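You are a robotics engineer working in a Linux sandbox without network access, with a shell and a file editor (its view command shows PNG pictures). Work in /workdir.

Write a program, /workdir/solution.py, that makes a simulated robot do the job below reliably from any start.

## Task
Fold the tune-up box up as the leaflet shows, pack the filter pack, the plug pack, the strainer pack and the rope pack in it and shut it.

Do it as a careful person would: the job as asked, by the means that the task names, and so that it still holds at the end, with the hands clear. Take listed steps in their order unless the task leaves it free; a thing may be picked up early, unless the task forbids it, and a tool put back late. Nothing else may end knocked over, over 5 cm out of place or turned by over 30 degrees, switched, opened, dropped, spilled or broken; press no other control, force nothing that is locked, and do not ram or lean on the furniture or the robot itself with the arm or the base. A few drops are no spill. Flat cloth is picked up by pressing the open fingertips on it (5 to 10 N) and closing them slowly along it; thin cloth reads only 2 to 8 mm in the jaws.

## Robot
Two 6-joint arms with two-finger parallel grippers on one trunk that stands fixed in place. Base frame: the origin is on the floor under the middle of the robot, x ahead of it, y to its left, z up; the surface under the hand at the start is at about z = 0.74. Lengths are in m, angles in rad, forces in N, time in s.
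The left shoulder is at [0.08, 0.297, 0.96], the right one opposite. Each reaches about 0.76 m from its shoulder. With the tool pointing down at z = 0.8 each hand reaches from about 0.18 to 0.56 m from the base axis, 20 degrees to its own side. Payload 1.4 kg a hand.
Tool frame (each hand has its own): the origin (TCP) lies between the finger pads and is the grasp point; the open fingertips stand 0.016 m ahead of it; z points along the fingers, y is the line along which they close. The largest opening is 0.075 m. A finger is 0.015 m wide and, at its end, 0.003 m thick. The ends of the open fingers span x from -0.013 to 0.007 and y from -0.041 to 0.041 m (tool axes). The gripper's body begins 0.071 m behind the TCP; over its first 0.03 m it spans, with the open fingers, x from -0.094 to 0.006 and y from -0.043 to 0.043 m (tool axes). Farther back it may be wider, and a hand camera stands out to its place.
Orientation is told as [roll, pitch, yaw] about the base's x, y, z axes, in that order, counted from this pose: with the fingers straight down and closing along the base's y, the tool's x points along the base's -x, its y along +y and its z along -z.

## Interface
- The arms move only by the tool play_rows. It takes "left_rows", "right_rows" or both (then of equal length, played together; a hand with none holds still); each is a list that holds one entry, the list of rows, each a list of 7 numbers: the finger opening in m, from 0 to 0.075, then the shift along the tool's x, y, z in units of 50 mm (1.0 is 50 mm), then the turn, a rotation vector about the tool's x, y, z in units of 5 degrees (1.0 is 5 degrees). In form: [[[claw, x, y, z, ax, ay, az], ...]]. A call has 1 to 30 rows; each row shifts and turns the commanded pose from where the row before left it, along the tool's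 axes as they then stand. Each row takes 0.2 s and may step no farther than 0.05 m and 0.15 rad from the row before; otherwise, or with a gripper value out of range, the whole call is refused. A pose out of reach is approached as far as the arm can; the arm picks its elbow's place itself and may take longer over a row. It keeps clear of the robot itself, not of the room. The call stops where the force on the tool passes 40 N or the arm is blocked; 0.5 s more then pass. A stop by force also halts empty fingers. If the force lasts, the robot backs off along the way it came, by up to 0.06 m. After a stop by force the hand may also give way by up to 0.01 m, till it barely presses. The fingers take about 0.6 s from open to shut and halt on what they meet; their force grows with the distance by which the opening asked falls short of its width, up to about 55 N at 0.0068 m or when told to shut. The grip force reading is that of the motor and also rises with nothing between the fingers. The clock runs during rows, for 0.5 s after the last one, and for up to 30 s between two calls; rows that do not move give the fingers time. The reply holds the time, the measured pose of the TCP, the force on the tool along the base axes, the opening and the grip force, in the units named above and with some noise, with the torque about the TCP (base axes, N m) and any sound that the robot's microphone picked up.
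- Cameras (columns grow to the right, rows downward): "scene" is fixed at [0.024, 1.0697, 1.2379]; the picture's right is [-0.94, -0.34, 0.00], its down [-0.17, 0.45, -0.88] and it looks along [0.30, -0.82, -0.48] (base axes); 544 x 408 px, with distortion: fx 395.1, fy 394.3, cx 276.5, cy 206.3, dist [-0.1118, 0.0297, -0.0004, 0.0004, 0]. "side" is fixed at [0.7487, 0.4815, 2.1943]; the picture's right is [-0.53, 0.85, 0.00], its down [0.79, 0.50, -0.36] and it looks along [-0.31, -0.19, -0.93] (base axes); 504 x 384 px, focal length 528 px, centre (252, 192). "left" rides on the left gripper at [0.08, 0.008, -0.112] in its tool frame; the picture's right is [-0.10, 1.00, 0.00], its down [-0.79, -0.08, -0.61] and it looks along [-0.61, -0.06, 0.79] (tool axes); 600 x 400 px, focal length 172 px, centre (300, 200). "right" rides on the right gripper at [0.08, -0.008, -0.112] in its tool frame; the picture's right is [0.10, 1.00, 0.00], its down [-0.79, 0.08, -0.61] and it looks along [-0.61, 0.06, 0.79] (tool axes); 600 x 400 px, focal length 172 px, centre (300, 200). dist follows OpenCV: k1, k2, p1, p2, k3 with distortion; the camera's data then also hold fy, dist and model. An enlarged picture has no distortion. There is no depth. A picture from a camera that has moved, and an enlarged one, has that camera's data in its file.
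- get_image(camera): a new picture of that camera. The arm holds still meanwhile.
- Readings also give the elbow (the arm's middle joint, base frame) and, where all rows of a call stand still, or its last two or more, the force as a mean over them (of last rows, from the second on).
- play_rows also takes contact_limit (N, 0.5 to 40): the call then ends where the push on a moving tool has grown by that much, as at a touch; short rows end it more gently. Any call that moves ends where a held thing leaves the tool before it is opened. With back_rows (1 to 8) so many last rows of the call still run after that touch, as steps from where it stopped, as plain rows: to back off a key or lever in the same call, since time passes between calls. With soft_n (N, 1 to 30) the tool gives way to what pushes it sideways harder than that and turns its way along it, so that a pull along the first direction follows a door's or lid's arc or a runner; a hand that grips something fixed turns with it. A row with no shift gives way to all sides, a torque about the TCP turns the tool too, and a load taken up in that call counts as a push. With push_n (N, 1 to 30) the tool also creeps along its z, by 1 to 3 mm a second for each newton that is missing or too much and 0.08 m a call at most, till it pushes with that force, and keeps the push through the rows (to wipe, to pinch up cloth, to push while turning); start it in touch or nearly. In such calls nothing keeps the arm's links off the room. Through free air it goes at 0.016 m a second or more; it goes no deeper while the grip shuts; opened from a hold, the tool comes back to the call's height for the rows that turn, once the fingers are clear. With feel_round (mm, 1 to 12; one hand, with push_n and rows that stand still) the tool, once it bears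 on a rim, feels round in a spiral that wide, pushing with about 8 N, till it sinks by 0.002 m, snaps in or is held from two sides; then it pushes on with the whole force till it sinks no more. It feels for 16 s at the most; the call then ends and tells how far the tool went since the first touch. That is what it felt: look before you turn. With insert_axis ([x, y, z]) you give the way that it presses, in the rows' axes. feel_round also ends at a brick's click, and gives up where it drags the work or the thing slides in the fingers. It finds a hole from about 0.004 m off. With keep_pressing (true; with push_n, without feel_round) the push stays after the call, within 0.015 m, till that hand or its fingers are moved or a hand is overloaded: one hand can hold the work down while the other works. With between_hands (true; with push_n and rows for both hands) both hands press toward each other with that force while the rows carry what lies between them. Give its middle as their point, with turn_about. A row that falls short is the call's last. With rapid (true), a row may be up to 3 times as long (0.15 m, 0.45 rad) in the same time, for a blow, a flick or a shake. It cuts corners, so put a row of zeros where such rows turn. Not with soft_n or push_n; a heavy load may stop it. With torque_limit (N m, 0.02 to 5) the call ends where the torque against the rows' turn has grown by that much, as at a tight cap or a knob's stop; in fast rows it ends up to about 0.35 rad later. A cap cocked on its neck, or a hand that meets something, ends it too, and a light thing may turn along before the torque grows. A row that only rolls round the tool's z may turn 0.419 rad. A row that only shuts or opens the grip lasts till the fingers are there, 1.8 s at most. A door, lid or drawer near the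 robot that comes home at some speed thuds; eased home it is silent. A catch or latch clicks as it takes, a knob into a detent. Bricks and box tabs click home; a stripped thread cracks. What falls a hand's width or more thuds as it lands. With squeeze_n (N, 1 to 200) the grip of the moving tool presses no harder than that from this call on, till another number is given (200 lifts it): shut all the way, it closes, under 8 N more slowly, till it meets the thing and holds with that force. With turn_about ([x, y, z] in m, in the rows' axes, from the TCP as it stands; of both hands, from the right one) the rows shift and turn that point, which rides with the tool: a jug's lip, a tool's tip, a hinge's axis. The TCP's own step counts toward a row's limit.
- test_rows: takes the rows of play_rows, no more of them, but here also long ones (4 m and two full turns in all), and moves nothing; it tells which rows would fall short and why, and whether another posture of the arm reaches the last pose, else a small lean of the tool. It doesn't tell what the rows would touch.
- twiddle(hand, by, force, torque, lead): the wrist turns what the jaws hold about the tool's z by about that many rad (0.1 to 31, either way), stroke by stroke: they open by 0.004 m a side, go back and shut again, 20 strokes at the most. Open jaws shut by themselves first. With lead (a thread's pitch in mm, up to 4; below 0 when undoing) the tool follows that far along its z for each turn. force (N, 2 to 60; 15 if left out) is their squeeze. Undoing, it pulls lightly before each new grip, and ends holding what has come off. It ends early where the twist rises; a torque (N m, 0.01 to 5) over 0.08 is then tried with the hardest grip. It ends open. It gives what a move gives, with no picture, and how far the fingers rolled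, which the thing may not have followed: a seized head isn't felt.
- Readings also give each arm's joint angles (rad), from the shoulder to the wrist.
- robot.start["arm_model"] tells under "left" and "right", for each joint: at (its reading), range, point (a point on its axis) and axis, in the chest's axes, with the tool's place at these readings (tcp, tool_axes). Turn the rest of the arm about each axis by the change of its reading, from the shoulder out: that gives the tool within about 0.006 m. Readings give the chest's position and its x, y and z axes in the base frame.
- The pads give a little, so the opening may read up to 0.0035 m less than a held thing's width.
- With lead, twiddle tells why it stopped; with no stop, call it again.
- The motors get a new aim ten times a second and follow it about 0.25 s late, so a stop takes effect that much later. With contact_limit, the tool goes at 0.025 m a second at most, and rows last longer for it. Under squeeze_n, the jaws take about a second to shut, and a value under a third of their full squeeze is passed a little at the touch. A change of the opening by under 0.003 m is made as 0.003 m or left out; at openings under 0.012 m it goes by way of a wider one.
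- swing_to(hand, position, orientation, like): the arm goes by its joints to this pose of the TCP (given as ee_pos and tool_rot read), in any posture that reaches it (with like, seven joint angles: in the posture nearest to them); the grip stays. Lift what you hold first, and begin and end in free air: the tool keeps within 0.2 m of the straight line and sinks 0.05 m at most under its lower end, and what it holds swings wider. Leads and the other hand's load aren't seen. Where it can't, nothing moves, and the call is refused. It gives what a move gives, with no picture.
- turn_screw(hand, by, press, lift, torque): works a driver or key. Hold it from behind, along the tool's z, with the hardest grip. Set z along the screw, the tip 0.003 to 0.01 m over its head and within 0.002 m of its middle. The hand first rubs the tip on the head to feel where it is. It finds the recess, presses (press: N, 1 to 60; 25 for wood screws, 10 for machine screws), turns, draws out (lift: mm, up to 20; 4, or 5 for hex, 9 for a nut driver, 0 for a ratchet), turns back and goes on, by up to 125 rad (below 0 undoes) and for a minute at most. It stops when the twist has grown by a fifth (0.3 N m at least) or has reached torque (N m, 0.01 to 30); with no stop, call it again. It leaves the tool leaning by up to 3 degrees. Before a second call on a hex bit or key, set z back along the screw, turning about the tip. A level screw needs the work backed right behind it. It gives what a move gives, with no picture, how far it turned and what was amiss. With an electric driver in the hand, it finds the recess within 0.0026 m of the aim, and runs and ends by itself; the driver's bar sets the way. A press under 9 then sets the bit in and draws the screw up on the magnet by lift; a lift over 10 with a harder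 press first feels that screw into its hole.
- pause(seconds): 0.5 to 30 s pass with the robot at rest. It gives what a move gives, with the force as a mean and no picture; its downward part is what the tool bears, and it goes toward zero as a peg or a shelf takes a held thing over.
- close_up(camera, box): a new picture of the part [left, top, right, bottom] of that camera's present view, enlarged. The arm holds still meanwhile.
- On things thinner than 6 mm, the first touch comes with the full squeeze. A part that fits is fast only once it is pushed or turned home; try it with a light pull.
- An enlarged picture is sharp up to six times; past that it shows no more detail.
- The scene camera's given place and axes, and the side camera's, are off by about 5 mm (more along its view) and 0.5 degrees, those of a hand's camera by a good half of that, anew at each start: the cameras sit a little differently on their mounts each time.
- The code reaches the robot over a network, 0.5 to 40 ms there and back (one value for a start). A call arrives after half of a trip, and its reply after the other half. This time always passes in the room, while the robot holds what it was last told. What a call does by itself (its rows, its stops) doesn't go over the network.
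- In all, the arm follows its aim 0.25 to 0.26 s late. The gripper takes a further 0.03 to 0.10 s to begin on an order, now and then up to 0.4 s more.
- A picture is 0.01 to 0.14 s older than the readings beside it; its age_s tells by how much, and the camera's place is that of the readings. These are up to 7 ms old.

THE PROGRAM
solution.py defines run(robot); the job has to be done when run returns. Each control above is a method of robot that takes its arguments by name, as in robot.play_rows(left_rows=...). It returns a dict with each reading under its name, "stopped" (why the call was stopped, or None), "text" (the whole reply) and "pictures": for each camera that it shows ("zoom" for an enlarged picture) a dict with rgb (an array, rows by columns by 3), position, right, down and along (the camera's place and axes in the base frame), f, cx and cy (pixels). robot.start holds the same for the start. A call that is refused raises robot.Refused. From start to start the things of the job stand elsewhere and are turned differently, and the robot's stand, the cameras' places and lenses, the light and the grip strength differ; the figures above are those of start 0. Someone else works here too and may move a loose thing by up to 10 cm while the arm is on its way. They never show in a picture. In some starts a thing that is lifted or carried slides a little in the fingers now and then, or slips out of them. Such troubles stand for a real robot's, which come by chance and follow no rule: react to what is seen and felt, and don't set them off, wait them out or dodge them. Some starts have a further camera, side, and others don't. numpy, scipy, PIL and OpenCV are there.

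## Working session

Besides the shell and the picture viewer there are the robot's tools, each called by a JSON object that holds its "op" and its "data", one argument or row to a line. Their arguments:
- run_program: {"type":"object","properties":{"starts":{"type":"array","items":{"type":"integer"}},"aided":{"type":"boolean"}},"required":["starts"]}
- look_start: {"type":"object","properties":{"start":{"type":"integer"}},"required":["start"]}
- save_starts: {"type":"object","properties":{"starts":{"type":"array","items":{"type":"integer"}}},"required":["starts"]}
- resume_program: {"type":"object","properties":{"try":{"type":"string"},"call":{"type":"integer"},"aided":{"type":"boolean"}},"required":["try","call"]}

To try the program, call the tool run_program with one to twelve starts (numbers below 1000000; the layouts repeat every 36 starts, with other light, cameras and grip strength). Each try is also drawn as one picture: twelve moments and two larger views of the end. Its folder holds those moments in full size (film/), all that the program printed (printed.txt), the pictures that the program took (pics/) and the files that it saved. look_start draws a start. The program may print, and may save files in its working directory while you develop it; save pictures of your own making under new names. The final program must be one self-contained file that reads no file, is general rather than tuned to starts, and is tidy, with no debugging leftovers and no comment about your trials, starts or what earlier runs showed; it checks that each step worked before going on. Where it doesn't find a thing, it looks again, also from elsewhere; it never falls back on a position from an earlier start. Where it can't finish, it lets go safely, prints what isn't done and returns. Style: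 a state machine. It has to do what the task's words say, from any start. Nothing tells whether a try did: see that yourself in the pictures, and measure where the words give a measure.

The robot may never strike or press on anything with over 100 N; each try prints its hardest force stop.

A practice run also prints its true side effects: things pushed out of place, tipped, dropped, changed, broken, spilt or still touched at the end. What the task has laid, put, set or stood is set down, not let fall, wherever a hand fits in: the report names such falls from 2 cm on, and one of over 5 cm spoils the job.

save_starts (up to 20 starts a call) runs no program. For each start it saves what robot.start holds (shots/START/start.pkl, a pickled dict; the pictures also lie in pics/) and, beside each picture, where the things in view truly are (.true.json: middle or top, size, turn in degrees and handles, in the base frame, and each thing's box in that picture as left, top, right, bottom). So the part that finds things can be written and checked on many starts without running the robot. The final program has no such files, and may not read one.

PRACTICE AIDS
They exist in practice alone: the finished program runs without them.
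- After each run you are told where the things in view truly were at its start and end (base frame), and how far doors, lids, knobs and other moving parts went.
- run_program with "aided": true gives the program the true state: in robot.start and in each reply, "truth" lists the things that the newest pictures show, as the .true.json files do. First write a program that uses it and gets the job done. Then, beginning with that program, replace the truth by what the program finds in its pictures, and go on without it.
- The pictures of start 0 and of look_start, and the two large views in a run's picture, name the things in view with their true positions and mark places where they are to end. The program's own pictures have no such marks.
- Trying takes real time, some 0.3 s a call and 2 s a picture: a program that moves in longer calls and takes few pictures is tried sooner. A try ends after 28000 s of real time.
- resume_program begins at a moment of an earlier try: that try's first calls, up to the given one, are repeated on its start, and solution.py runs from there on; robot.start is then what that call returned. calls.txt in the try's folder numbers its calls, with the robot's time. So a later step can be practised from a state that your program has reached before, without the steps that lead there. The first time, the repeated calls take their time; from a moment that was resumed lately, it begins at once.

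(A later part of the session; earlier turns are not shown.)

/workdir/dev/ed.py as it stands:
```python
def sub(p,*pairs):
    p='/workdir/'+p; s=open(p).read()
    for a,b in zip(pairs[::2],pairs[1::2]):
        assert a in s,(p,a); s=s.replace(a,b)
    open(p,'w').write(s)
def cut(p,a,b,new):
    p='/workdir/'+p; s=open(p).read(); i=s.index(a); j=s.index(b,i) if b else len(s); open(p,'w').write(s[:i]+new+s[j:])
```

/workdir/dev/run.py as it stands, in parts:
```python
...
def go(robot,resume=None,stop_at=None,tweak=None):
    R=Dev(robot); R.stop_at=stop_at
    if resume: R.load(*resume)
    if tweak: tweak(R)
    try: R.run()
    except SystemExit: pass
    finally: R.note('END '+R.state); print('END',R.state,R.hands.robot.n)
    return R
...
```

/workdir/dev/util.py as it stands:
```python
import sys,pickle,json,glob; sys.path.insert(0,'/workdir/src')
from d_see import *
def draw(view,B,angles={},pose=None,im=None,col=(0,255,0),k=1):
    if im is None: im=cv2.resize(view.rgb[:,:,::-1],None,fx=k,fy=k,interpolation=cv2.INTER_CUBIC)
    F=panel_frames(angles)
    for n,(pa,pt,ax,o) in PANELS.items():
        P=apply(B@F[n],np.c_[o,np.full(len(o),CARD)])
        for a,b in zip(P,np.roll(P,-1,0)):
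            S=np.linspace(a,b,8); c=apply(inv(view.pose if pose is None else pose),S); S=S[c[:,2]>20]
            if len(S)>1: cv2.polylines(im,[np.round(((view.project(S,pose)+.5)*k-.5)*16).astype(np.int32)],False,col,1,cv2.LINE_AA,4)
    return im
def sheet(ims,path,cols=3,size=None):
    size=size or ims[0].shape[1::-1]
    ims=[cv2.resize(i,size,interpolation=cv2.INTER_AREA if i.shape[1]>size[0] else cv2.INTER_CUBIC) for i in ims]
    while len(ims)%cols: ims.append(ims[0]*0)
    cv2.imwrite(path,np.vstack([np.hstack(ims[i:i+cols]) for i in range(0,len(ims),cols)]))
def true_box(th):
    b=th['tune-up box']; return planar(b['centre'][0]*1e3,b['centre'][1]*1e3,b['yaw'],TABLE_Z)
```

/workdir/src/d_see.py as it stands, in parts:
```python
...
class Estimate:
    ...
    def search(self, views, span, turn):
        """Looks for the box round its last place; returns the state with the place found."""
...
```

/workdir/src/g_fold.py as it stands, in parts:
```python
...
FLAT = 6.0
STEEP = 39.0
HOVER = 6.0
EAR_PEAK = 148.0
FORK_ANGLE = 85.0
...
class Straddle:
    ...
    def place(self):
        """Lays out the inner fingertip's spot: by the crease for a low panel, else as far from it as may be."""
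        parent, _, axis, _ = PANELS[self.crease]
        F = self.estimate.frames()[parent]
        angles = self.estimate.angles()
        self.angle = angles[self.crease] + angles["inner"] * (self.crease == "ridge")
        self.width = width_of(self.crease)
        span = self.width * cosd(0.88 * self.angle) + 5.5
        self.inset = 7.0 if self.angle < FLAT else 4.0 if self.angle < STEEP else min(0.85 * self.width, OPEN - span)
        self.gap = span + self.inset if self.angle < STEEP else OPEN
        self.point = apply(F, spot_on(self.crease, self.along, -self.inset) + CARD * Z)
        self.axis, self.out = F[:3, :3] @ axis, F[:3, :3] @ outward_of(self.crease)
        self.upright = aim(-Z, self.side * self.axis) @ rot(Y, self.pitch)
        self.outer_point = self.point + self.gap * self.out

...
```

{"op": "run_program", "data": {
  "starts": [77],
  "aided": true
}}

```text
start 77: the program ran to its end; ended at 343 s after 213 calls; force stops 0; side effects: none; picture: runs/124_start77/film.png
truly, at the start (base frame, m): tune-up box middle [0.534, 0.224, 0.741], turned 19.0 degrees; filter pack middle [0.471, -0.102, 0.753], turned 166.0 degrees; tune-up box inside top [0.533, 0.226, 0.743], turned 19.0 degrees; plug pack middle [0.592, -0.051, 0.752], turned -124.0 degrees; strainer pack middle [0.389, -0.009, 0.754], turned -49.0 degrees; rope pack middle [0.728, -0.019, 0.752], turned 1.0 degrees; tune-up box left side middle [0.417, 0.184, 0.741], turned to 0.0 degrees (shut 90.0, open 0.0); tune-up box left back ear middle [0.381, 0.291, 0.741], turned to 0.0 degrees (shut 90.0, open 0.0); tune-up box left front ear middle [0.454, 0.078, 0.741], turned to -0.0 degrees (shut 90.0, open 0.0); tune-up box left lid wing middle [0.354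, 0.4, 0.741], turned to 0.0 degrees (shut 90.0, open 0.0); tune-up box back wall middle [0.497, 0.331, 0.741], turned to -0.0 degrees (shut 90.0, open 0.0); tune-up box front wall middle [0.57, 0.117, 0.741], turned to -0.0 degrees (shut 90.0, open 0.0); tune-up box wall top middle [0.58, 0.089, 0.741], turned to -0.0 degrees (shut 90.0, open 0.0); tune-up box inner wall middle [0.59, 0.061, 0.741], turned to -0.0 degrees (shut 90.0, open 0.0); tune-up box lid middle [0.462, 0.433, 0.741], turned to 0.0 degrees (shut 90.0, open 0.0)
truly, at the end (base frame, m): tune-up box middle [0.503, 0.203, 0.742], turned 19.0 degrees; filter pack middle [0.558, -0.447, 0.753], turned -179.0 degrees; tune-up box inside top [0.503, 0.204, 0.743], turned 19.0 degrees; plug pack middle [0.428, -0.452, 0.752], turned -179.0 degrees; strainer pack middle [0.414, -0.373, 0.754], turned 0.0 degrees; rope pack middle [0.728, -0.019, 0.752], turned 1.0 degrees; tune-up box right back ear middle [0.583, 0.349, 0.742], turned to 0.1 degrees (shut 90.0, open 0.0); tune-up box right side middle [0.62, 0.243, 0.742], turned to 0.1 degrees (shut 90.0, open 0.0); tune-up box back wall middle [0.467, 0.31, 0.742], turned to 0.0 degrees (shut 90.0, open 0.0); tune-up box right lid wing middle [0.537, 0.452, 0.742], turned to 0.0 degrees (shut 90.0, open 0.0); tune-up box right front ear middle [0.656, 0.137, 0.742], turned to 0.0 degrees (shut 90.0, open 0.0); tune-up box lid middle [0.431, 0.412, 0.741], turned to -0.0 degrees (shut 90.0, open 0.0); tune-up box front wall middle [0.54, 0.096, 0.742], turned to 0.0 degrees (shut 90.0, open 0.0); box folding leaflet middle [0.842, 0.336, 0.873], turned -77.0 degrees; tune-up box wall top middle [0.55, 0.068, 0.742], turned to 0.0 degrees (shut 90.0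, open 0.0); tune-up box left back ear middle [0.351, 0.269, 0.742], turned to 0.0 degrees (shut 90.0, open 0.0)
truly, parts that move: tune-up box left side turns from 90 (shut) to 0 (open) degrees: 0 at the start, 0 to 0 on the way, 0 at the end; tune-up box left back ear turns from 90 (shut) to 0 (open) degrees: 0 at the start, 0 to 0 on the way, 0 at the end; tune-up box left front ear turns from 90 (shut) to 0 (open) degrees: -0 at the start, -0 to -0 on the way, -0 at the end; tune-up box left lid wing turns from 90 (shut) to 0 (open) degrees: 0 at the start, 0 to 0 on the way, 0 at the end; tune-up box back wall turns from 90 (shut) to 0 (open) degrees: -0 at the start, -0 to -0 on the way, 0 at the end; tune-up box front wall turns from 90 (shut) to 0 (open) degrees: -0 at the start, -0 to -0 on the way, 0 at the end; tune-up box wall top turns from 90 (shut) to 0 (open) degrees: -0 at the start, -0 to -0 on the way, 0 at the end; tune-up box inner wall turns from 90 (shut) to 0 (open) degrees: -0 at the start, -0 to -0 on the way, -0 at the end
END raise_sides 213
```

```bash
cd /workdir; grep -n -A200 "== raise_sides" runs/124_start77/log.txt | cut -c1-170 | head -120
```

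```text
105:[106] 187s == raise_sides
106-[106] 187s best fold the near side: -101.1
107-[106] 187s best take hold of the blank: -99.0
108-[106] 187s best take hold of the blank: -99.0
109-[106] 187s best take hold of the blank: -99.0
110-[106] 187s best take hold of the blank: -99.0
111-[106] 187s best take hold of the blank: -99.0
112-[106] 187s best take hold of the blank: -99.0
113-[106] 187s best take hold of the blank: -99.0
114-[106] 187s best take hold of the blank: -99.0
115-[106] 187s best take hold of the blank: -99.0
116-[106] 187s best take hold of the blank: -99.0
117-[106] 187s best take hold of the blank: -99.0
118-[106] 187s best take hold of the blank: -99.0
119-[106] 187s best take hold of the blank: -99.0
120-[106] 187s best take hold of the blank: -99.0
121-[106] 187s best take hold of the blank: -99.0
122-[106] 187s best take hold of the blank: -99.0
123-[106] 187s best take hold of the blank: -99.0
124-[106] 187s best take hold of the blank: -99.0
125-[106] 187s best take hold of the blank: -99.0
126-[106] 187s best take hold of the blank: -99.0
127-[106] 187s best take hold of the blank: -99.0
128-[106] 187s best take hold of the blank: -99.0
129-[106] 187s best take hold of the blank: -99.0
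130-[106] 187s best take hold of the blank: -99.0
131-[106] 187s best take hold of the blank: -99.0
132-[106] 187s best take hold of the blank: -99.0
133-[106] 187s best take hold of the blank: -99.0
134-[106] 187s best take hold of the blank: -99.0
135-[106] 187s best take hold of the blank: -99.0
136-[106] 187s best take hold of the blank: -99.0
137-[106] 187s best take hold of the blank: -99.0
138-[106] 187s best take hold of the blank: -99.0
139-[106] 187s best take hold of the blank: -99.0
140-[106] 187s best take hold of the blank: -99.0
141-[106] 187s best take hold of the blank: -99.0
142-[106] 187s best take hold of the blank: -99.0
143-[106] 187s best take hold of the blank: -99.0
144-[106] 187s best take hold of the blank: -99.0
145-[106] 187s best take hold of the blank: -99.0
146-[106] 187s best take hold of the blank: -99.0
147-[106] 187s best take hold of the blank: -99.0
148-[106] 187s best take hold of the blank: -99.0
149-[106] 187s best take hold of the blank: -99.0
150-[106] 187s best take hold of the blank: -99.0
151-[106] 187s best take hold of the blank: -99.0
152-[106] 187s best take hold of the blank: -99.0
153-[106] 187s best take hold of the blank: -99.0
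154-[106] 187s best take hold of the blank: -99.0
155-[106] 187s best take hold of the blank: -99.0
156-[106] 187s best take hold of the blank: -99.0
157-[106] 187s best take hold of the blank: -99.0
158-[106] 187s best take hold of the blank: -99.0
159-[106] 187s best take hold of the blank: -99.0
160-[106] 187s best take hold of the blank: -99.0
161-[106] 187s best take hold of the blank: -99.0
162-[106] 187s best take hold of the blank: -99.0
163-[106] 187s best take hold of the blank: -99.0
164-[106] 187s best take hold of the blank: -99.0
165-[106] 187s best take hold of the blank: -99.0
166-[106] 187s best take hold of the blank: -99.0
167-[106] 187s best fold the near side: -101.1
168-[106] 187s best fold the far side: -101.1
169-[106] 187s best take hold of the blank: -99.0
170-[106] 187s best take hold of the blank: -99.0
171-[106] 187s best take hold of the blank: -99.0
172-[106] 187s best take hold of the blank: -99.0
173-[106] 187s best take hold of the blank: -99.0
174-[106] 187s best take hold of the blank: -99.0
175-[106] 187s best take hold of the blank: -99.0
176-[106] 187s best take hold of the blank: -99.0
177-[106] 187s best take hold of the blank: -99.0
178-[106] 187s best take hold of the blank: -99.0
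179-[106] 187s best take hold of the blank: -99.0
180-[106] 187s best take hold of the blank: -99.0
181-[106] 187s best take hold of the blank: -99.0
182-[106] 187s best take hold of the blank: -99.0
183-[106] 187s best take hold of the blank: -99.0
184-[106] 187s best take hold of the blank: -99.0
185-[106] 187s best take hold of the blank: -99.0
186-[106] 187s best take hold of the blank: -99.0
187-[106] 187s best take hold of the blank: -99.0
188-[106] 187s best take hold of the blank: -99.0
189-[106] 187s best take hold of the blank: -99.0
190-[106] 187s best take hold of the blank: -99.0
191-[106] 187s best take hold of the blank: -99.0
192-[106] 187s best take hold of the blank: -99.0
193-[106] 187s best take hold of the blank: -99.0
194-[106] 187s best take hold of the blank: -99.0
195-[106] 187s best take hold of the blank: -99.0
196-[106] 187s best take hold of the blank: -99.0
197-[106] 187s best take hold of the blank: -99.0
198-[106] 187s best take hold of the blank: -99.0
199-[106] 187s best take hold of the blank: -99.0
200-[106] 187s best take hold of the blank: -99.0
201-[106] 187s best take hold of the blank: -99.0
202-[106] 187s best take hold of the blank: -99.0
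203-[106] 187s best take hold of the blank: -99.0
204-[106] 187s best take hold of the blank: -99.0
205-[106] 187s best take hold of the blank: -99.0
206-[106] 187s best take hold of the blank: -99.0
207-[106] 187s best take hold of the blank: -99.0
208-[106] 187s best take hold of the blank: -99.0
209-[106] 187s best take hold of the blank: -99.0
210-[106] 187s best take hold of the blank: -99.0
211-[106] 187s best take hold of the blank: -99.0
212-[106] 187s best take hold of the blank: -99.0
213-[106] 187s best take hold of the blank: -99.0
214-[106] 187s best take hold of the blank: -99.0
215-[106] 187s best take hold of the blank: -99.0
216-[106] 187s best take hold of the blank: -99.0
217-[106] 187s best take hold of the blank: -99.0
218-[106] 187s best take hold of the blank: -99.0
219-[106] 187s best take hold of the blank: -99.0
220-[106] 187s best take hold of the blank: -99.0
221-[106] 187s best take hold of the blank: -99.0
222-[106] 187s best take hold of the blank: -99.0
223-[106] 187s best take hold of the blank: -99.0
224-[106] 187s best take hold of the blank: -99.0
```

```bash
cd /workdir; grep -A900 "== raise_sides" runs/124_start77/log.txt | grep -v "take hold" | cut -c1-150 | head -100; grep edges runs/124_start77/log.txt; ls runs/124_start77/s*.pkl
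```

```text
[106] 187s == raise_sides
[106] 187s best fold the near side: -101.1
[106] 187s best fold the near side: -101.1
[106] 187s best fold the far side: -101.1
[106] 187s best fold the far side: -101.1
[106] 187s best reach behind the blank: 2.4
[109] 196s fit l 0 1.00 d=1,-1,0
[109] 196s    v46 at 538,226,19 
[111] 199s pressed | l 167,71,3 F=-5,1,8 g=0.0/42N
[112] 202s pulled <moved -49,-18,1> | l 101,71,4 F=3,-1,2 g=0.0/42N
[116] 204s fit l+s 24 0.96 d=12,4,1
[116] 204s    v48 at 489,209,20 
[116] 204s == raise_sides
[116] 204s best fold the far side: 2.8
[118] 209s fit l 0 0.99 d=0,0,0
[118] 209s    v49 at 489,209,20 
[122] 214s touched -3 | l 122,54,7 F=1,0,5 g=66.0/0N
[123] 216s pressed | l 118,56,0 F=-1,0,22 g=65.8/0N
[124] 217s level 0.4 lever 37
[125] 218s level 0.8 lever 35
[126] 218s level 1.2 lever 37
[127] 220s level 1.6 lever 39
[128] 220s level 2.0 lever 36
[129] 221s level 2.4 lever 32
[130] 222s level 2.8 lever 35
[131] 223s level 3.2 lever 7
[132] 224s level 3.6 lever -5
[134] 231s shut <moved 3,0,0> | l 120,55,-1 F=3,0,21 g=54.8/10N
[135] 233s roll 5 {fS=7} | l 118,54,3 F=2,2,24 g=54.4/11N
[136] 234s roll 10 {fS=12} | l 117,54,4 F=3,2,25 g=53.4/10N
[137] 235s roll 15 {fS=0} | l 105,53,3 F=-1,1,26 g=30.8/0N
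[138] 236s roll 20 | l 103,54,3 F=1,2,25 g=30.6/0N
[139] 237s roll 26 | l 100,54,2 F=2,0,25 g=30.4/0N
[140] 238s roll 33 | l 97,54,1 F=-1,2,28 g=30.0/0N
[141] 239s roll 40 | l 96,54,2 F=-2,2,27 g=29.8/0N
[143] 248s roll 39 <moved 3,-1,0> | l 109,50,19 F=-3,2,7 g=37.6/0N
[144] 249s roll 39 | l 123,48,29 F=0,0,-2 g=65.8/0N
[148] 252s fit l+s 24 0.95 d=6,-1,0
[148] 252s    v51 at 496,208,20 fS=0/0
[148] 252s == raise_sides
[148] 252s best fold the far side: 6.1
[150] 254s fit l 0 0.98 d=0,0,0
[150] 254s    v52 at 496,208,20 
[155] 260s touched 0 | l 122,54,6 F=-5,2,7 g=65.6/0N
[156] 261s pressed | l 118,57,0 F=0,1,22 g=65.6/0N
[157] 262s level 0.4 lever 37
[158] 263s level 0.8 lever 38
[159] 264s level 1.2 lever 36
[160] 265s level 1.6 lever 37
[161] 266s level 2.0 lever 35
[162] 267s level 2.4 lever 37
[163] 268s level 2.8 lever 16
[164] 268s level 3.2 lever 7
[165] 269s level 3.6 lever -13
[167] 276s shut <moved 4,0,0> | l 119,56,-2 F=2,0,22 g=56.4/10N
[168] 278s roll 5 {fS=7} | l 118,54,2 F=3,2,23 g=55.6/12N
[169] 279s roll 10 {fS=12} | l 116,55,3 F=3,2,25 g=55.2/10N
[170] 281s roll 15 {fS=0} | l 102,54,1 F=-3,1,27 g=31.4/0N
[171] 282s roll 20 | l 99,55,0 F=1,3,25 g=29.6/0N
[172] 283s roll 26 | l 97,55,-1 F=1,1,28 g=29.4/0N
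[173] 284s roll 33 | l 95,55,0 F=0,2,26 g=29.2/0N
[174] 285s roll 40 | l 93,55,1 F=-4,3,28 g=29.0/0N
[176] 293s roll 39 <moved 3,-1,-1> | l 107,51,18 F=-4,2,9 g=36.8/0N
[177] 294s roll 39 | l 122,49,29 F=0,1,0 g=66.2/0N
[181] 298s fit l+s 24 0.97 d=7,-1,0
[181] 298s    v54 at 503,207,19 fS=0/0
[181] 298s == raise_sides
[181] 298s best fold the far side: -0.6
[183] 299s fit l 0 0.98 d=0,-1,0
[183] 299s    v55 at 503,207,19 
[186] 303s touched -3 | l 122,54,7 F=-1,1,5 g=66.0/0N
[187] 305s pressed | l 117,57,0 F=0,0,22 g=65.6/0N
[188] 306s level 0.4 lever 37
[189] 307s level 0.8 lever 39
[190] 308s level 1.2 lever 37
[191] 308s level 1.6 lever 36
[192] 309s level 2.0 lever 36
[193] 310s level 2.4 lever 37
[194] 311s level 2.8 lever 28
[195] 312s level 3.2 lever 17
[196] 313s level 3.6 lever 8
[197] 314s level 4.0 lever -8
[199] 321s shut <moved 3,0,0> | l 118,56,-1 F=1,-1,21 g=55.6/9N
[200] 323s roll 5 {fS=7} | l 117,54,2 F=4,2,23 g=54.4/11N
[201] 324s roll 10 {fS=12} | l 115,54,4 F=4,3,24 g=54.2/10N
[202] 325s roll 15 {fS=0} | l 103,54,2 F=-1,2,27 g=31.2/0N
[203] 327s roll 20 | l 99,54,0 F=1,2,25 g=29.2/0N
[204] 328s roll 26 | l 97,55,0 F=1,0,24 g=29.2/0N
[205] 328s roll 33 | l 95,55,0 F=2,0,25 g=29.2/0N
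[206] 330s roll 40 | l 93,55,0 F=-1,2,28 g=28.8/0N
[208] 338s roll 39 <moved 2,-1,0> | l 106,51,18 F=-3,3,8 g=36.4/0N
[209] 340s roll 39 | l 119,49,29 F=0,0,-1 g=66.0/0N
[213] 343s fit l+s 24 0.96 d=4,-1,0
[213] 343s    v57 at 507,206,19 fS=0/0
[213] 343s END raise_sides
[55] 103s edges 344/-0.8 -478/87.8
runs/124_start77/s0000.pkl
runs/124_start77/s0058.pkl
runs/124_start77/s0064.pkl
runs/124_start77/s0072.pkl
runs/124_start77/s0080.pkl
runs/124_start77/s0090.pkl
runs/124_start77/s0097.pkl
runs/124_start77/s0106.pkl
runs/124_start77/s0116.pkl
runs/124_start77/s0148.pkl
runs/124_start77/s0181.pkl
runs/124_start77/s0213.pkl
```

```bash
cd /workdir; python3 - <<'E'
import glob,re
rows=[]
for f in sorted(glob.glob('runs/1[12][0-9]_start*/log.txt')):
    if int(f[5:8])<118: continue
    L=[l for l in open(f).read().split('\n') if 'take hold' not in l]
    for i,l in enumerate(L):
        if re.search(r's shut\b',l) and 'roll 5' in L[i+1] :
            what=[x for x in L[:i] if 'best fold the' in x][-1].split('fold the ')[1]
            at=[x for x in L[:i] if ' at ' in x][-1].split(' at ')[1].split()[0]
            lv=[x for x in L[i-3:i] if 'level' in x]; lv=lv[-1].split()[3] if lv else '0'
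            seq=[]
            for x in L[i+1:i+8]:
                m=re.search(r'\{\w+=(-?\d+)',x); seq.append(m[1] if m else '.')
            g=[re.search(r'g=([\d.]+/\d+)',x)[1] for x in L[i:i+4]]
            print(f[5:16].ljust(12),what.ljust(18),at.ljust(12),l.split('|')[1][1:16].ljust(16),'lv',lv,' '.join(seq).ljust(22),' '.join(g))
E
```

```text
118_start1/  far side: 12.5     440,186,14   l 118,9,-1 F=-1  lv 3.2 8 14 20 25 32 35 42    59.7/8 59.2/15 59.0/12 58.6/11
118_start1/  near side: 4.2     449,187,14   l -120,9,3 F=-4  lv 3.2 8 13 20 25 32 35 42    59.3/12 59.1/10 58.8/9 58.4/14
118_start1/  ridge: 1.5         396,53,0     l -9,-162,0 F=0  lv 3.6 5 8 11 14 17 15 14     64.5/11 64.3/10 63.9/15 63.4/12
118_start1/  far wing: 19.3     376,-21,0    l 110,234,0 F=0  lv 2.0 10 15 22 27 34 37 44   50.7/10 50.0/15 49.8/13 49.4/12
118_start1/  flap: 16.3         371,-22,0    l -50,321,2 F=1  lv 3.2 9 15 20 26 33 36 44    51.5/8 51.0/14 50.7/12 50.4/10
118_start1/  near wing: 2.2     369,-19,0    l -115,239,2 F=  lv 2.4 9 14 20 25 32 36 43    49.2/8 48.8/14 48.5/13 48.2/11
118_start10  near side: 11.1    373,155,-5   l -124,54,2 F=-  lv 2.8 8 13 19 24 29 36 42    59.6/12 59.2/10 59.2/10 58.6/13
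118_start10  far side: 18.4     380,149,-7   l 115,50,-2 F=4  lv 2.8 9 15 20 26 31 36 43    58.0/12 57.6/11 57.4/10 57.0/14
118_start10  ridge: 11.2        372,141,-6   l -9,-162,0 F=0  lv 3.2 5 8 11 14 19 26 7      64.8/11 64.4/10 64.0/14 63.6/12
118_start10  far wing: 19.4     362,11,-1    l 108,236,-2 F=  lv 2.0 11 16 22 28 34 38 44   50.2/13 50.0/12 49.6/10 49.2/14
118_start10  flap: 16.3         359,11,0     l -50,320,2 F=2  lv 3.2 8 14 20 26 33 37 45    50.4/13 50.0/12 49.8/10 49.4/15
118_start10  near wing: -2.6    359,11,0     l -113,239,2 F=  lv 2.4 9 14 20 26 30 37 55    50.4/11 50.0/9 49.6/14 49.4/12
118_start11  far side: 16.4     355,119,3    l 119,50,0 F=2,  lv 2.4 9 15 21 26 33 36 15    59.6/9 59.2/14 58.8/13 58.5/10
118_start11  near side: 12.8    403,51,-20   r -119,-11,0 F=  lv 4.0 8 14 20 26 33 38 44    61.1/9 60.3/14 59.9/12 59.6/11
118_start11  ridge: 10.9        397,48,-20   l -8,-161,-1 F=  lv 4.4 5 8 11 14 22 11 8      67.3/10 67.0/15 66.6/13 66.2/9
118_start11  far wing: 19.3     356,6,-1     l 108,237,-1 F=  lv 2.0 10 16 22 28 34 36 15   50.7/12 50.3/11 50.0/9 49.6/15
118_start11  flap: 16.3         352,7,0      l -50,321,2 F=1  lv 2.8 9 15 21 27 34 37 45    51.4/14 51.1/11 51.1/10 50.3/16
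118_start11  near wing: 14.6    462,-23,20   l -112,245,3 F=  lv 2.4 9 15 20 26 33 37 44    50.3/8 50.3/15 50.0/13 49.6/12
118_start12  far side: 15.2     412,309,10   l 114,58,-1 F=3  lv 3.2 9 15 21 26 30 37 43    60.5/9 60.0/14 59.5/12 59.3/10
118_start12  near side: 7.9     418,311,8    l -124,-1,2 F=-  lv 2.4 8 13 18 24 30 9 .      56.4/14 55.9/12 55.7/12 55.4/10
118_start12  ridge: 9.3         394,52,0     l -10,-162,-1 F  lv 3.6 4 7 10 13 17 23 31     62.9/11 62.6/10 62.2/14 61.7/12
118_start12  far wing: 19.3     389,9,0      l 110,235,-1 F=  lv 2.0 10 16 21 27 30 38 44   50.2/8 49.7/13 49.4/13 49.2/11
118_start12  flap: 16.3         386,7,0      l -50,321,2 F=2  lv 2.8 9 15 20 26 33 37 44    51.1/12 50.9/10 50.4/15 50.2/13
118_start12  near wing: 10.7    386,6,0      l -113,261,2 F=  lv 2.8 8 14 19 25 31 36 43    48.7/12 48.5/12 48.2/10 48.0/15
118_start14  near side: -8.5    525,197,22   l -123,59,2 F=-  lv 3.2 7 13 18 24 31 37 42    59.7/8 58.7/13 58.7/11 58.4/9
118_start14  far side: 15.0     447,157,25   l 117,9,0 F=-1,  lv 3.2 9 14 20 25 32 35 42    58.1/9 57.4/15 57.1/13 56.8/12
118_start14  ridge: -7.1        397,49,-1    l -27,-163,1 F=  lv 3.6 4 7 10 13 22 7 39      63.4/8 62.7/14 62.4/12 62.0/11
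118_start14  far wing: 19.4     372,7,0      l 108,236,-2 F=  lv 1.6 11 16 22 28 34 36 44   51.5/10 50.8/17 50.5/16 50.2/13
118_start14  flap: 16.3         352,2,1      l -50,321,1 F=0  lv 2.4 9 15 21 27 33 37 44    50.8/13 50.5/12 50.2/10 49.8/16
118_start28  near side: -4.0    462,275,4    l -123,-40,4 F=  lv 3.6 6 12 17 23 29 11 .     57.7/9 57.0/12 57.0/12 56.7/10
118_start28  far side: 14.0     400,49,0     l 117,57,0 F=2,  lv 2.4 9 15 21 26 33 36 43    60.2/11 59.8/10 59.8/14 59.2/12
118_start28  ridge: 2.0         398,45,-1    l -9,-160,-1 F=  lv 3.6 4 8 11 14 18 23 15     64.8/13 64.8/12 64.4/10 63.7/12
118_start28  far wing: 19.3     374,6,0      l 109,236,-1 F=  lv 2.4 10 16 21 27 32 38 44   50.0/12 50.0/10 49.7/15 49.3/13
118_start28  flap: 16.3         378,8,1      l -49,321,3 F=1  lv 2.8 9 15 21 27 33 37 44    51.4/10 50.8/15 50.4/13 50.0/12
118_start28  near wing: 3.0     377,6,1      l -114,239,3 F=  lv 2.8 8 13 19 24 31 36 43    47.6/10 47.3/9 46.9/14 46.5/13
118_start35  near side: -7.4    474,152,-9   l -126,-40,3 F=  lv 3.6 6 11 16 1 . . .        57.8/9 56.4/9 55.5/11 55.3/10
118_start35  near side: -4.0    472,149,-10  l -128,-40,3 F=  lv 3.6 6 11 17 22 5 . .       56.4/8 55.5/12 55.3/10 54.0/11
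118_start35  near side: -3.3    469,148,-10  l -124,-43,3 F=  lv 3.6 11 17 22 27 33 40 47   59.1/9 58.1/12 58.0/10 56.6/10
118_start35  far side: 14.0     412,53,0     l 113,58,-1 F=4  lv 2.8 9 15 20 26 30 37 43    59.1/11 58.7/10 58.0/13 57.6/11
118_start35  ridge: 2.4         411,51,-1    l -10,-160,-1 F  lv 4.0 4 7 10 13 17 27 35     64.4/8 63.8/13 63.5/11 61.9/11
118_start35  far wing: 19.3     377,-17,1    l 111,235,-1 F=  lv 1.6 10 15 20 26 30 37 44   48.1/8 47.7/14 47.3/13 47.1/11
118_start35  flap: 16.3         383,-16,1    l -51,322,2 F=0  lv 3.2 8 14 20 26 31 37 45    50.5/9 50.2/15 50.0/14 49.6/11
118_start35  near wing: 7.7     361,-1,-10   l -115,238,3 F=  lv 3.2 8 13 19 25 28 35 42    50.9/9 50.5/15 50.3/14 50.0/12
118_start6/  far side: 17.1     328,157,-6   l 118,0,-1 F=1,  lv 2.4 9 15 20 26 32 11 .     57.2/15 56.9/12 56.7/11 56.3/9
118_start6/  near side: 16.2    403,54,20    l -121,58,3 F=-  lv 3.6 8 13 19 24 30 38 42    58.1/10 57.4/15 57.2/13 56.9/12
118_start6/  ridge: 0.2         395,53,1     l -7,-161,0 F=-  lv 4.0 5 8 11 14 20 12 10     67.0/9 66.6/14 66.1/11 65.5/9
118_start6/  far wing: 19.1     371,-16,2    l 109,236,-1 F=  lv 2.4 10 15 20 26 33 37 44   48.4/14 48.2/13 48.1/11 47.7/10
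118_start6/  flap: 16.3         370,-17,2    l -50,320,2 F=-  lv 2.4 9 15 20 26 33 37 44    50.6/13 50.2/10 50.0/10 49.5/15
118_start6/  near wing: 4.2     369,-20,2    l -112,212,2 F=  lv 2.8 8 14 20 26 33 38 44    51.1/15 50.8/13 50.6/12 50.2/10
118_start7/  near side: 13.6    378,278,22   l -121,7,3 F=-3  lv 3.2 8 13 18 24 28 36 43    57.7/12 57.5/11 57.2/10 56.4/13
118_start7/  far side: 19.4     378,284,22   l 118,1,-1 F=1,  lv 2.4 9 15 20 25 10 . .      57.3/12 57.1/9 56.7/16 56.4/14
118_start7/  ridge: 0.2         395,55,0     l -8,-163,-1 F=  lv 3.2 5 8 10 14 21 28 35     60.3/12 60.1/11 59.9/10 58.4/10
118_start7/  far wing: 19.3     368,-4,-1    l 108,236,-2 F=  lv 2.4 10 16 22 27 30 37 15   50.2/9 49.8/15 49.5/13 49.2/12
118_start7/  flap: 16.3         369,-7,3     l -50,321,2 F=2  lv 2.8 9 14 20 26 29 36 44    50.2/10 49.8/16 49.5/14 49.2/12
118_start7/  near wing: -1.4    368,-10,2    l -114,211,2 F=  lv 2.8 8 13 19 25 28 36 42    49.9/10 49.5/16 49.2/15 48.9/13
118_start8/  far side: 6.8      459,157,15   l 115,56,0 F=2,  lv 4.4 8 13 20 26 32 36 43    61.2/13 60.8/12 60.8/11 60.2/15
118_start8/  near side: -1.2    461,156,14   l -122,9,3 F=-1  lv 3.2 7 13 19 24 31 38 42    58.4/9 58.0/13 57.6/11 57.6/11
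118_start8/  ridge: 13.4        395,51,-19   l -7,-164,0 F=0  lv 4.0 4 8 11 14 20 27 11     65.6/9 65.0/13 64.8/12 64.2/10
118_start8/  far wing: 18.3     382,8,0      l 108,261,-2 F=  lv 2.0 10 16 22 27 34 37 44   50.6/11 50.2/8 49.8/14 49.6/12
118_start8/  flap: 16.3         384,8,2      l -49,323,2 F=-  lv 3.2 8 14 19 25 32 39 44    49.8/10 49.6/14 49.2/13 48.8/11
121_start38  near side: -2.9    481,109,4    l -127,56,2 F=-  lv 3.6 6 11 16 3 . . .        54.8/9 54.0/14 54.0/12 53.6/11
121_start38  near side: 1.8     478,107,5    l -127,59,1 F=-  lv 4.0 9 14 19 25 7 . .       55.5/10 55.1/9 54.4/13 54.0/12
121_start38  near side: 1.9     475,104,5    l -126,57,2 F=-  lv 3.6 13 18 24 29 35 42 49   57.3/9 56.6/12 56.2/10 54.8/11
121_start38  far side: 13.4     397,51,-1    l 115,58,-1 F=1  lv 2.4 9 15 20 26 29 36 42    59.6/8 58.5/14 58.5/12 58.1/10
121_start38  ridge: 2.5         387,50,-3    l -28,-160,-1 F  lv 3.2 5 8 11 0 . . .         65.1/10 64.4/16 64.0/13 63.6/11
121_start38  ridge: 4.6         385,46,-3    l -10,-161,-1 F  lv 3.2 4 8 11 14 18 25 33     64.8/8 63.3/8 62.2/13 61.8/10
121_start38  far wing: 19.3     379,3,0      l 107,236,-1 F=  lv 2.0 11 16 22 27 30 38 44   50.3/15 50.0/12 49.6/11 49.6/9
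121_start38  flap: 16.3         379,1,1      l -50,321,2 F=0  lv 2.8 9 15 21 26 30 38 45    51.4/11 51.1/9 50.7/15 50.3/14
121_start39  far side: 11.5     404,42,8     l 116,58,0 F=2,  lv 3.2 8 14 0 . . . .         59.2/12 58.9/10 58.6/9 31.0/0
121_start39  far side: 14.0     404,43,8     l 118,58,0 F=0,  lv 4.0 8 14 20 25 30 37 43    58.6/9 57.9/13 57.8/11 57.4/10
121_start39  ridge: -4.1        396,47,0     l -29,-161,0 F=  lv 3.2 5 8 11 13 21 11 38     63.7/14 63.4/12 63.0/11 61.6/10
121_start39  far wing: 19.0     373,30,0     l 110,237,-1 F=  lv 2.4 10 16 22 27 31 38 44   51.5/8 51.0/13 50.9/12 50.6/10
121_start39  flap: 16.3         374,31,0     l -49,321,2 F=-  lv 3.2 9 15 20 26 30 37 45    52.2/12 51.7/10 51.4/15 51.0/13
121_start40  far side: 17.3     301,99,1     l 118,1,0 F=3,-  lv 2.4 9 15 20 26 10 . .      59.0/14 59.0/13 58.7/12 58.3/9
121_start40  near side: 16.2    402,50,19    l -120,58,2 F=-  lv 3.6 8 14 19 25 32 36 44    59.0/10 58.7/15 58.3/14 58.3/12
121_start40  ridge: 3.8         381,51,1     l -8,-162,-1 F=  lv 3.2 5 8 11 14 17 24 32     64.4/8 63.7/14 63.4/12 63.0/9
121_start40  far wing: 11.2     404,47,9     l 109,263,-1 F=  lv 2.0 10 16 22 28 30 37 44   50.4/12 50.0/10 49.7/15 49.3/13
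121_start40  flap: 16.3         400,44,11    l -51,323,3 F=0  lv 3.6 7 13 18 25 31 35 43    50.4/12 50.0/11 50.0/10 49.7/15
121_start40  near wing: 0.5     397,44,10    l -113,212,3 F=  lv 2.8 8 13 19 25 31 36 43    49.7/9 49.3/14 49.0/13 48.6/12
121_start51  near side: -7.4    507,209,4    l -126,-41,2 F=  lv 4.0 6 11 17 3 . . .        60.8/9 60.1/13 59.8/12 59.4/10
121_start51  near side: -3.0    506,208,4    l -127,-41,3 F=  lv 3.2 9 15 21 26 33 38 45    59.4/8 58.7/12 58.3/11 58.0/9
121_start51  far side: 15.2     405,54,-1    l 114,58,-1 F=3  lv 3.2 9 14 20 26 33 36 43    60.5/10 60.1/16 59.8/15 59.4/12
121_start51  ridge: 2.5         409,54,-1    l -10,-162,-1 F  lv 4.0 4 7 11 14 21 11 38     65.2/10 64.8/16 64.4/14 64.1/11
121_start51  far wing: 19.3     373,9,-1     l 108,237,-2 F=  lv 1.6 11 17 22 28 34 37 45   50.0/8 49.7/15 49.3/12 49.0/11
121_start51  flap: 16.3         374,8,0      l -52,321,3 F=1  lv 3.6 8 14 19 25 32 37 44    50.0/13 50.0/11 49.7/9 49.3/15
121_start52  near side: -10.5   483,144,-30  r -121,-61,-3 F  lv 3.6 8 14 20 26 32 36 43    59.5/9 59.0/14 58.8/11 58.5/11
121_start52  far side: 14.0     403,51,0     l 116,59,-1 F=1  lv 2.8 8 15 20 25 30 37 44    58.0/8 57.2/14 56.9/12 56.7/11
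121_start52  ridge: 2.2         407,49,-1    l -9,-163,-1 F=  lv 3.6 4 7 10 13 15 12 35     60.6/11 60.3/10 60.1/9 59.3/12
121_start52  far wing: 19.4     376,9,-1     l 107,236,-2 F=  lv 2.4 10 16 21 27 34 36 14   49.4/12 49.1/11 48.9/14 48.6/16
121_start52  flap: 16.3         379,9,0      l -52,322,2 F=2  lv 3.2 8 14 20 26 32 36 43    50.7/10 50.2/16 50.2/14 49.7/12
121_start53  far side: 16.8     361,132,16   l 118,48,1 F=0,  lv 2.0 9 15 20 27 33 36 43    59.8/9 59.2/14 58.9/12 58.6/9
121_start53  near side: 5.3     355,130,16   l -121,-50,2 F=  lv 3.6 8 13 20 26 32 15 .     60.0/10 59.6/15 59.4/14 59.0/12
121_start53  ridge: -6.9        402,50,1     l -6,-161,0 F=-  lv 4.0 4 8 11 14 16 24 32     64.7/8 64.2/14 63.8/12 63.4/9
121_start53  far wing: 19.3     378,6,0      l 109,237,0 F=-  lv 2.4 10 16 21 26 31 38 45   49.6/11 49.2/9 49.0/14 48.6/13
121_start53  flap: 16.3         383,7,1      l -48,322,3 F=2  lv 3.6 8 14 20 25 32 37 44    50.9/8 50.2/12 50.0/12 49.6/10
121_start53  near wing: 6.2     381,9,0      l -113,241,3 F=  lv 2.4 9 15 21 27 33 38 44    51.8/15 51.5/13 51.2/12 50.8/10
121_start54  far side: 14.3     401,132,-2   l 117,7,0 F=1,0  lv 2.8 9 14 20 26 32 39 42    58.7/11 58.7/10 58.1/17 57.8/14
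121_start54  near side: 5.0     404,50,-20   r -118,40,-1 F=  lv 4.4 9 15 21 27 35 42 44    63.0/14 62.7/12 62.4/9 61.7/15
121_start54  ridge: 9.7         406,44,-19   l -9,-163,-1 F=  lv 3.6 5 8 11 14 21 1 84      65.0/15 64.7/13 64.4/11 64.0/9
121_start54  far wing: 19.3     369,-16,0    l 108,236,-2 F=  lv 2.0 11 17 23 28 35 38 45   51.5/10 50.8/15 50.5/14 50.2/12
121_start54  flap: 16.3         371,-17,1    l -49,323,3 F=3  lv 2.4 9 14 20 26 33 40 44    49.8/13 49.5/10 49.2/10 48.8/16
121_start54  near wing: 13.0    457,-26,10   l -116,222,2 F=  lv 2.8 7 13 19 25 31 36 43    50.5/10 50.2/9 49.8/15 49.5/14
121_start55  far side: 13.4     396,51,0     l 116,57,-1 F=1  lv 2.8 8 14 20 25 10 . .      58.0/9 57.5/15 57.5/15 57.0/12
121_start55  ridge: -5.2        414,47,-2    l -27,-163,0 F=  lv 4.0 4 7 10 13 15 13 34     62.5/9 61.7/13 61.5/13 61.2/10
121_start55  far wing: 19.3     376,4,1      l 107,236,-2 F=  lv 2.4 11 16 22 28 30 37 44   50.3/15 50.0/14 49.8/12 49.3/10
121_start55  flap: 16.3         376,3,1      l -50,321,2 F=0  lv 2.4 10 15 21 26 30 38 45   50.5/10 50.0/16 49.8/15 49.5/12
121_start56  far side: 14.4     438,75,17    l 116,59,-2 F=2  lv 2.8 10 15 21 27 34 37 44   60.4/9 60.0/13 59.7/12 59.3/10
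121_start56  ridge: 0.3         398,51,0     l -8,-161,-2 F=  lv 3.2 5 8 11 14 16 13 35     64.6/12 64.4/10 63.7/14 63.3/12
121_start56  far wing: 19.4     374,-20,-1   l 110,236,-2 F=  lv 1.6 10 16 21 27 33 37 44   49.7/14 49.4/12 49.1/11 48.8/10
121_start56  flap: 16.3         381,-17,-1   l -52,320,2 F=0  lv 2.4 9 15 20 26 33 37 45    50.4/12 50.1/11 49.9/9 49.4/14
121_start57  near side: -6.7    455,34,-2    l -127,62,1 F=-  lv 4.0 6 12 16 22 29 34 41    57.5/11 57.3/9 57.0/14 56.7/13
121_start57  far side: 14.7     398,53,0     l 115,58,-2 F=3  lv 2.8 9 15 21 26 33 38 43    59.9/10 59.5/15 59.2/13 58.8/11
121_start57  ridge: 2.0         403,52,1     l -8,-161,-2 F=  lv 4.0 5 8 11 14 21 30 8      65.2/8 65.0/14 64.7/12 64.1/9
121_start57  far wing: 19.3     377,7,1      l 107,237,-2 F=  lv 2.0 11 17 22 27 34 38 44   49.4/12 49.1/10 48.7/15 48.4/13
121_start57  flap: 16.3         375,6,2      l -50,321,3 F=2  lv 3.6 8 14 20 25 32 36 44    50.3/11 50.0/10 49.6/15 49.3/13
121_start58  far side: 17.0     419,187,22   l 117,51,-1 F=2  lv 2.0 10 15 21 26 34 37 44   60.2/14 59.8/12 59.5/10 59.0/15
121_start58  near side: 16.2    411,183,23   l -120,59,3 F=-  lv 3.6 7 13 18 24 31 37 42    58.4/13 58.1/11 57.9/10 57.6/15
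121_start58  ridge: 0.0         393,53,-1    l -8,-162,-1 F=  lv 4.0 4 7 10 13 20 28 10     63.4/8 62.9/13 62.6/12 62.2/9
121_start58  far wing: 19.4     362,-18,0    l 108,236,-2 F=  lv 2.4 10 16 22 27 34 37 44   50.6/11 50.2/10 49.8/15 49.5/13
121_start58  flap: 16.3         365,-17,1    l -50,321,3 F=0  lv 3.2 9 15 21 27 34 37 44    52.5/9 52.0/14 51.7/12 51.3/10
121_start59  near side: -1.3    426,176,-14  l -122,1,2 F=-1  lv 3.2 8 13 19 24 31 35 43    57.8/13 57.4/11 57.3/10 56.8/16
121_start59  far side: 14.0     400,20,-10   r 115,-60,-3 F=  lv 2.4 9 15 21 27 33 37 43    59.4/16 59.0/14 58.7/12 58.2/10
121_start59  ridge: 0.6         408,20,-10   l -10,-163,0 F=  lv 3.6 4 7 10 13 15 12 35     63.0/9 62.6/14 62.2/12 61.8/10
121_start59  far wing: 19.4     378,7,-1     l 109,235,0 F=1  lv 1.2 11 16 22 27 34 38 44   51.0/10 50.6/16 50.2/14 49.9/12
121_start59  flap: 16.3         368,3,0      l -50,320,2 F=1  lv 2.4 10 16 21 26 33 38 45   51.0/8 50.4/13 50.1/12 49.8/10
121_start59  near wing: -0.2    367,3,-1     l -114,237,2 F=  lv 2.8 8 14 20 25 32 36 43    49.9/9 49.6/15 49.4/14 49.0/12
124_start77  far side: 2.8      489,209,20   l 120,55,-1 F=3  lv 3.6 7 12 0 . . . .         54.8/10 54.4/11 53.4/10 30.8/0
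124_start77  far side: 6.1      496,208,20   l 119,56,-2 F=2  lv 3.6 7 12 0 . . . .         56.4/10 55.6/12 55.2/10 31.4/0
124_start77  far side: -0.6     503,207,19   l 118,56,-1 F=1  lv 4.0 7 12 0 . . . .         55.6/9 54.4/11 54.2/10 31.2/0
```

```bash
cd /workdir; python3 - <<'E'
import sys; sys.path.insert(0,'dev')
from ed import *
sub('src/g_fold.py','self.inset = 7.0 if self.angle < FLAT','self.inset = INSET[0] if self.angle < FLAT','STEEP = 39.0\n','STEEP = 39.0\nINSET = [7.0]\n')
E
cat > solution.py <<'E'
import sys; sys.path.insert(0,'/workdir/dev')
from run import *
INSET[0]=11.0
def run(robot): go(robot,resume=('124_start77',116),stop_at=lambda R:R.hands.robot.n>120)
E
```

```text
(no output)
```

{"op": "resume_program", "data": {
  "try": "124_start77",
  "call": 116,
  "aided": true
}}

```text
start 77: the program ran to its end; ended at 254 s after 33 calls; force stops 0; side effects: none; picture: runs/125_start77/film.png
truly, at the start (base frame, m): tune-up box middle [0.534, 0.224, 0.741], turned 19.0 degrees; filter pack middle [0.471, -0.102, 0.753], turned 166.0 degrees; tune-up box inside top [0.533, 0.226, 0.743], turned 19.0 degrees; plug pack middle [0.592, -0.051, 0.752], turned -124.0 degrees; strainer pack middle [0.389, -0.009, 0.754], turned -49.0 degrees; rope pack middle [0.728, -0.019, 0.752], turned 1.0 degrees; tune-up box left side middle [0.417, 0.184, 0.741], turned to 0.0 degrees (shut 90.0, open 0.0); tune-up box left back ear middle [0.381, 0.291, 0.741], turned to 0.0 degrees (shut 90.0, open 0.0); tune-up box left front ear middle [0.454, 0.078, 0.741], turned to -0.0 degrees (shut 90.0, open 0.0); tune-up box left lid wing middle [0.354, 0.4, 0.741], turned to 0.0 degrees (shut 90.0, open 0.0); tune-up box back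 wall middle [0.497, 0.331, 0.741], turned to -0.0 degrees (shut 90.0, open 0.0); tune-up box front wall middle [0.57, 0.117, 0.741], turned to -0.0 degrees (shut 90.0, open 0.0); tune-up box wall top middle [0.58, 0.089, 0.741], turned to -0.0 degrees (shut 90.0, open 0.0); tune-up box inner wall middle [0.59, 0.061, 0.741], turned to -0.0 degrees (shut 90.0, open 0.0); tune-up box lid middle [0.462, 0.433, 0.741], turned to 0.0 degrees (shut 90.0, open 0.0)
truly, at the end (base frame, m): tune-up box middle [0.49, 0.205, 0.742], turned 20.0 degrees; filter pack middle [0.558, -0.447, 0.753], turned -179.0 degrees; tune-up box inside top [0.489, 0.207, 0.743], turned 20.0 degrees; plug pack middle [0.428, -0.452, 0.752], turned -179.0 degrees; strainer pack middle [0.414, -0.373, 0.754], turned 0.0 degrees; rope pack middle [0.728, -0.019, 0.752], turned 1.0 degrees; tune-up box right back ear middle [0.568, 0.352, 0.742], turned to 0.1 degrees (shut 90.0, open 0.0); tune-up box right side middle [0.606, 0.246, 0.742], turned to 0.0 degrees (shut 90.0, open 0.0); tune-up box back wall middle [0.452, 0.312, 0.741], turned to -0.0 degrees (shut 90.0, open 0.0); tune-up box right lid wing middle [0.52, 0.455, 0.742], turned to 0.0 degrees (shut 90.0, open 0.0); tune-up box right front ear middle [0.643, 0.14, 0.742], turned to 0.0 degrees (shut 90.0, open 0.0); tune-up box lid middle [0.415, 0.413, 0.741], turned to -0.0 degrees (shut 90.0, open 0.0); tune-up box front wall middle [0.528, 0.098, 0.742], turned to 0.0 degrees (shut 90.0, open 0.0); tune-up box wall top middle [0.538, 0.07, 0.742], turned to 0.0 degrees (shut 90.0, open 0.0); box folding leaflet middle [0.842, 0.336, 0.873], turned -77.0 degrees; tune-up box left back ear middle [0.336, 0.27, 0.742], turned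 to 0.0 degrees (shut 90.0, open 0.0)
truly, parts that move: tune-up box left side turns from 90 (shut) to 0 (open) degrees: 0 at the start, 0 to 0 on the way, 0 at the end; tune-up box left back ear turns from 90 (shut) to 0 (open) degrees: 0 at the start, 0 to 0 on the way, 0 at the end; tune-up box left front ear turns from 90 (shut) to 0 (open) degrees: -0 at the start, -0 to -0 on the way, -0 at the end; tune-up box left lid wing turns from 90 (shut) to 0 (open) degrees: 0 at the start, 0 to 0 on the way, 0 at the end; tune-up box back wall turns from 90 (shut) to 0 (open) degrees: -0 at the start, -0 to -0 on the way, -0 at the end; tune-up box front wall turns from 90 (shut) to 0 (open) degrees: -0 at the start, -0 to -0 on the way, 0 at the end; tune-up box wall top turns from 90 (shut) to 0 (open) degrees: -0 at the start, -0 to -0 on the way, 0 at the end; tune-up box inner wall turns from 90 (shut) to 0 (open) degrees: -0 at the start, -0 to -0 on the way, -0 at the end
END raise_sides 149
```

```bash
cd /workdir; cut -c1-150 runs/125_start77/log.txt
```

```text
[116] 204s == raise_sides <moved 0,0,0>
[116] 204s best fold the far side: 2.7
[118] 209s fit l 0 0.98 d=0,0,0
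[118] 209s    v49 at 489,209,20 
[123] 215s touched -3 | l 119,54,7 F=-1,1,6 g=70.0/0N
[124] 216s pressed | l 115,57,1 F=-2,-1,21 g=70.0/0N
[125] 218s level 0.4 lever 40
[126] 218s level 0.8 lever 38
[127] 219s level 1.2 lever 39
[128] 220s level 1.6 lever 39
[129] 221s level 2.0 lever 40
[130] 222s level 2.4 lever 40
[131] 223s level 2.8 lever 38
[132] 224s level 3.2 lever 20
[133] 225s level 3.6 lever -0
[135] 232s shut <moved 3,0,0> | l 116,56,-1 F=3,0,20 g=60.2/9N
[136] 233s roll 5 {fS=7} | l 115,54,3 F=4,3,22 g=59.0/10N
[137] 236s roll 10 {fS=0} | l 101,54,2 F=0,1,26 g=29.6/0N
[138] 237s roll 15 | l 98,55,3 F=4,1,25 g=29.2/0N
[139] 238s roll 20 | l 96,55,2 F=2,1,25 g=29.0/0N
[140] 239s roll 26 | l 93,55,0 F=3,-1,24 g=28.8/0N
[141] 240s roll 33 | l 90,55,1 F=3,0,25 g=28.4/0N
[142] 241s roll 40 | l 88,56,1 F=2,-1,26 g=28.4/0N
[144] 250s roll 39 | l 100,52,18 F=-1,1,7 g=36.0/0N
[145] 251s roll 39 <moved 2,-1,0> | l 115,50,30 F=-2,1,1 g=70.0/0N
[149] 254s fit l+s 24 0.97 d=5,-1,0
[149] 254s    v51 at 494,208,20 fS=0/0
[149] 254s END raise_sides
```

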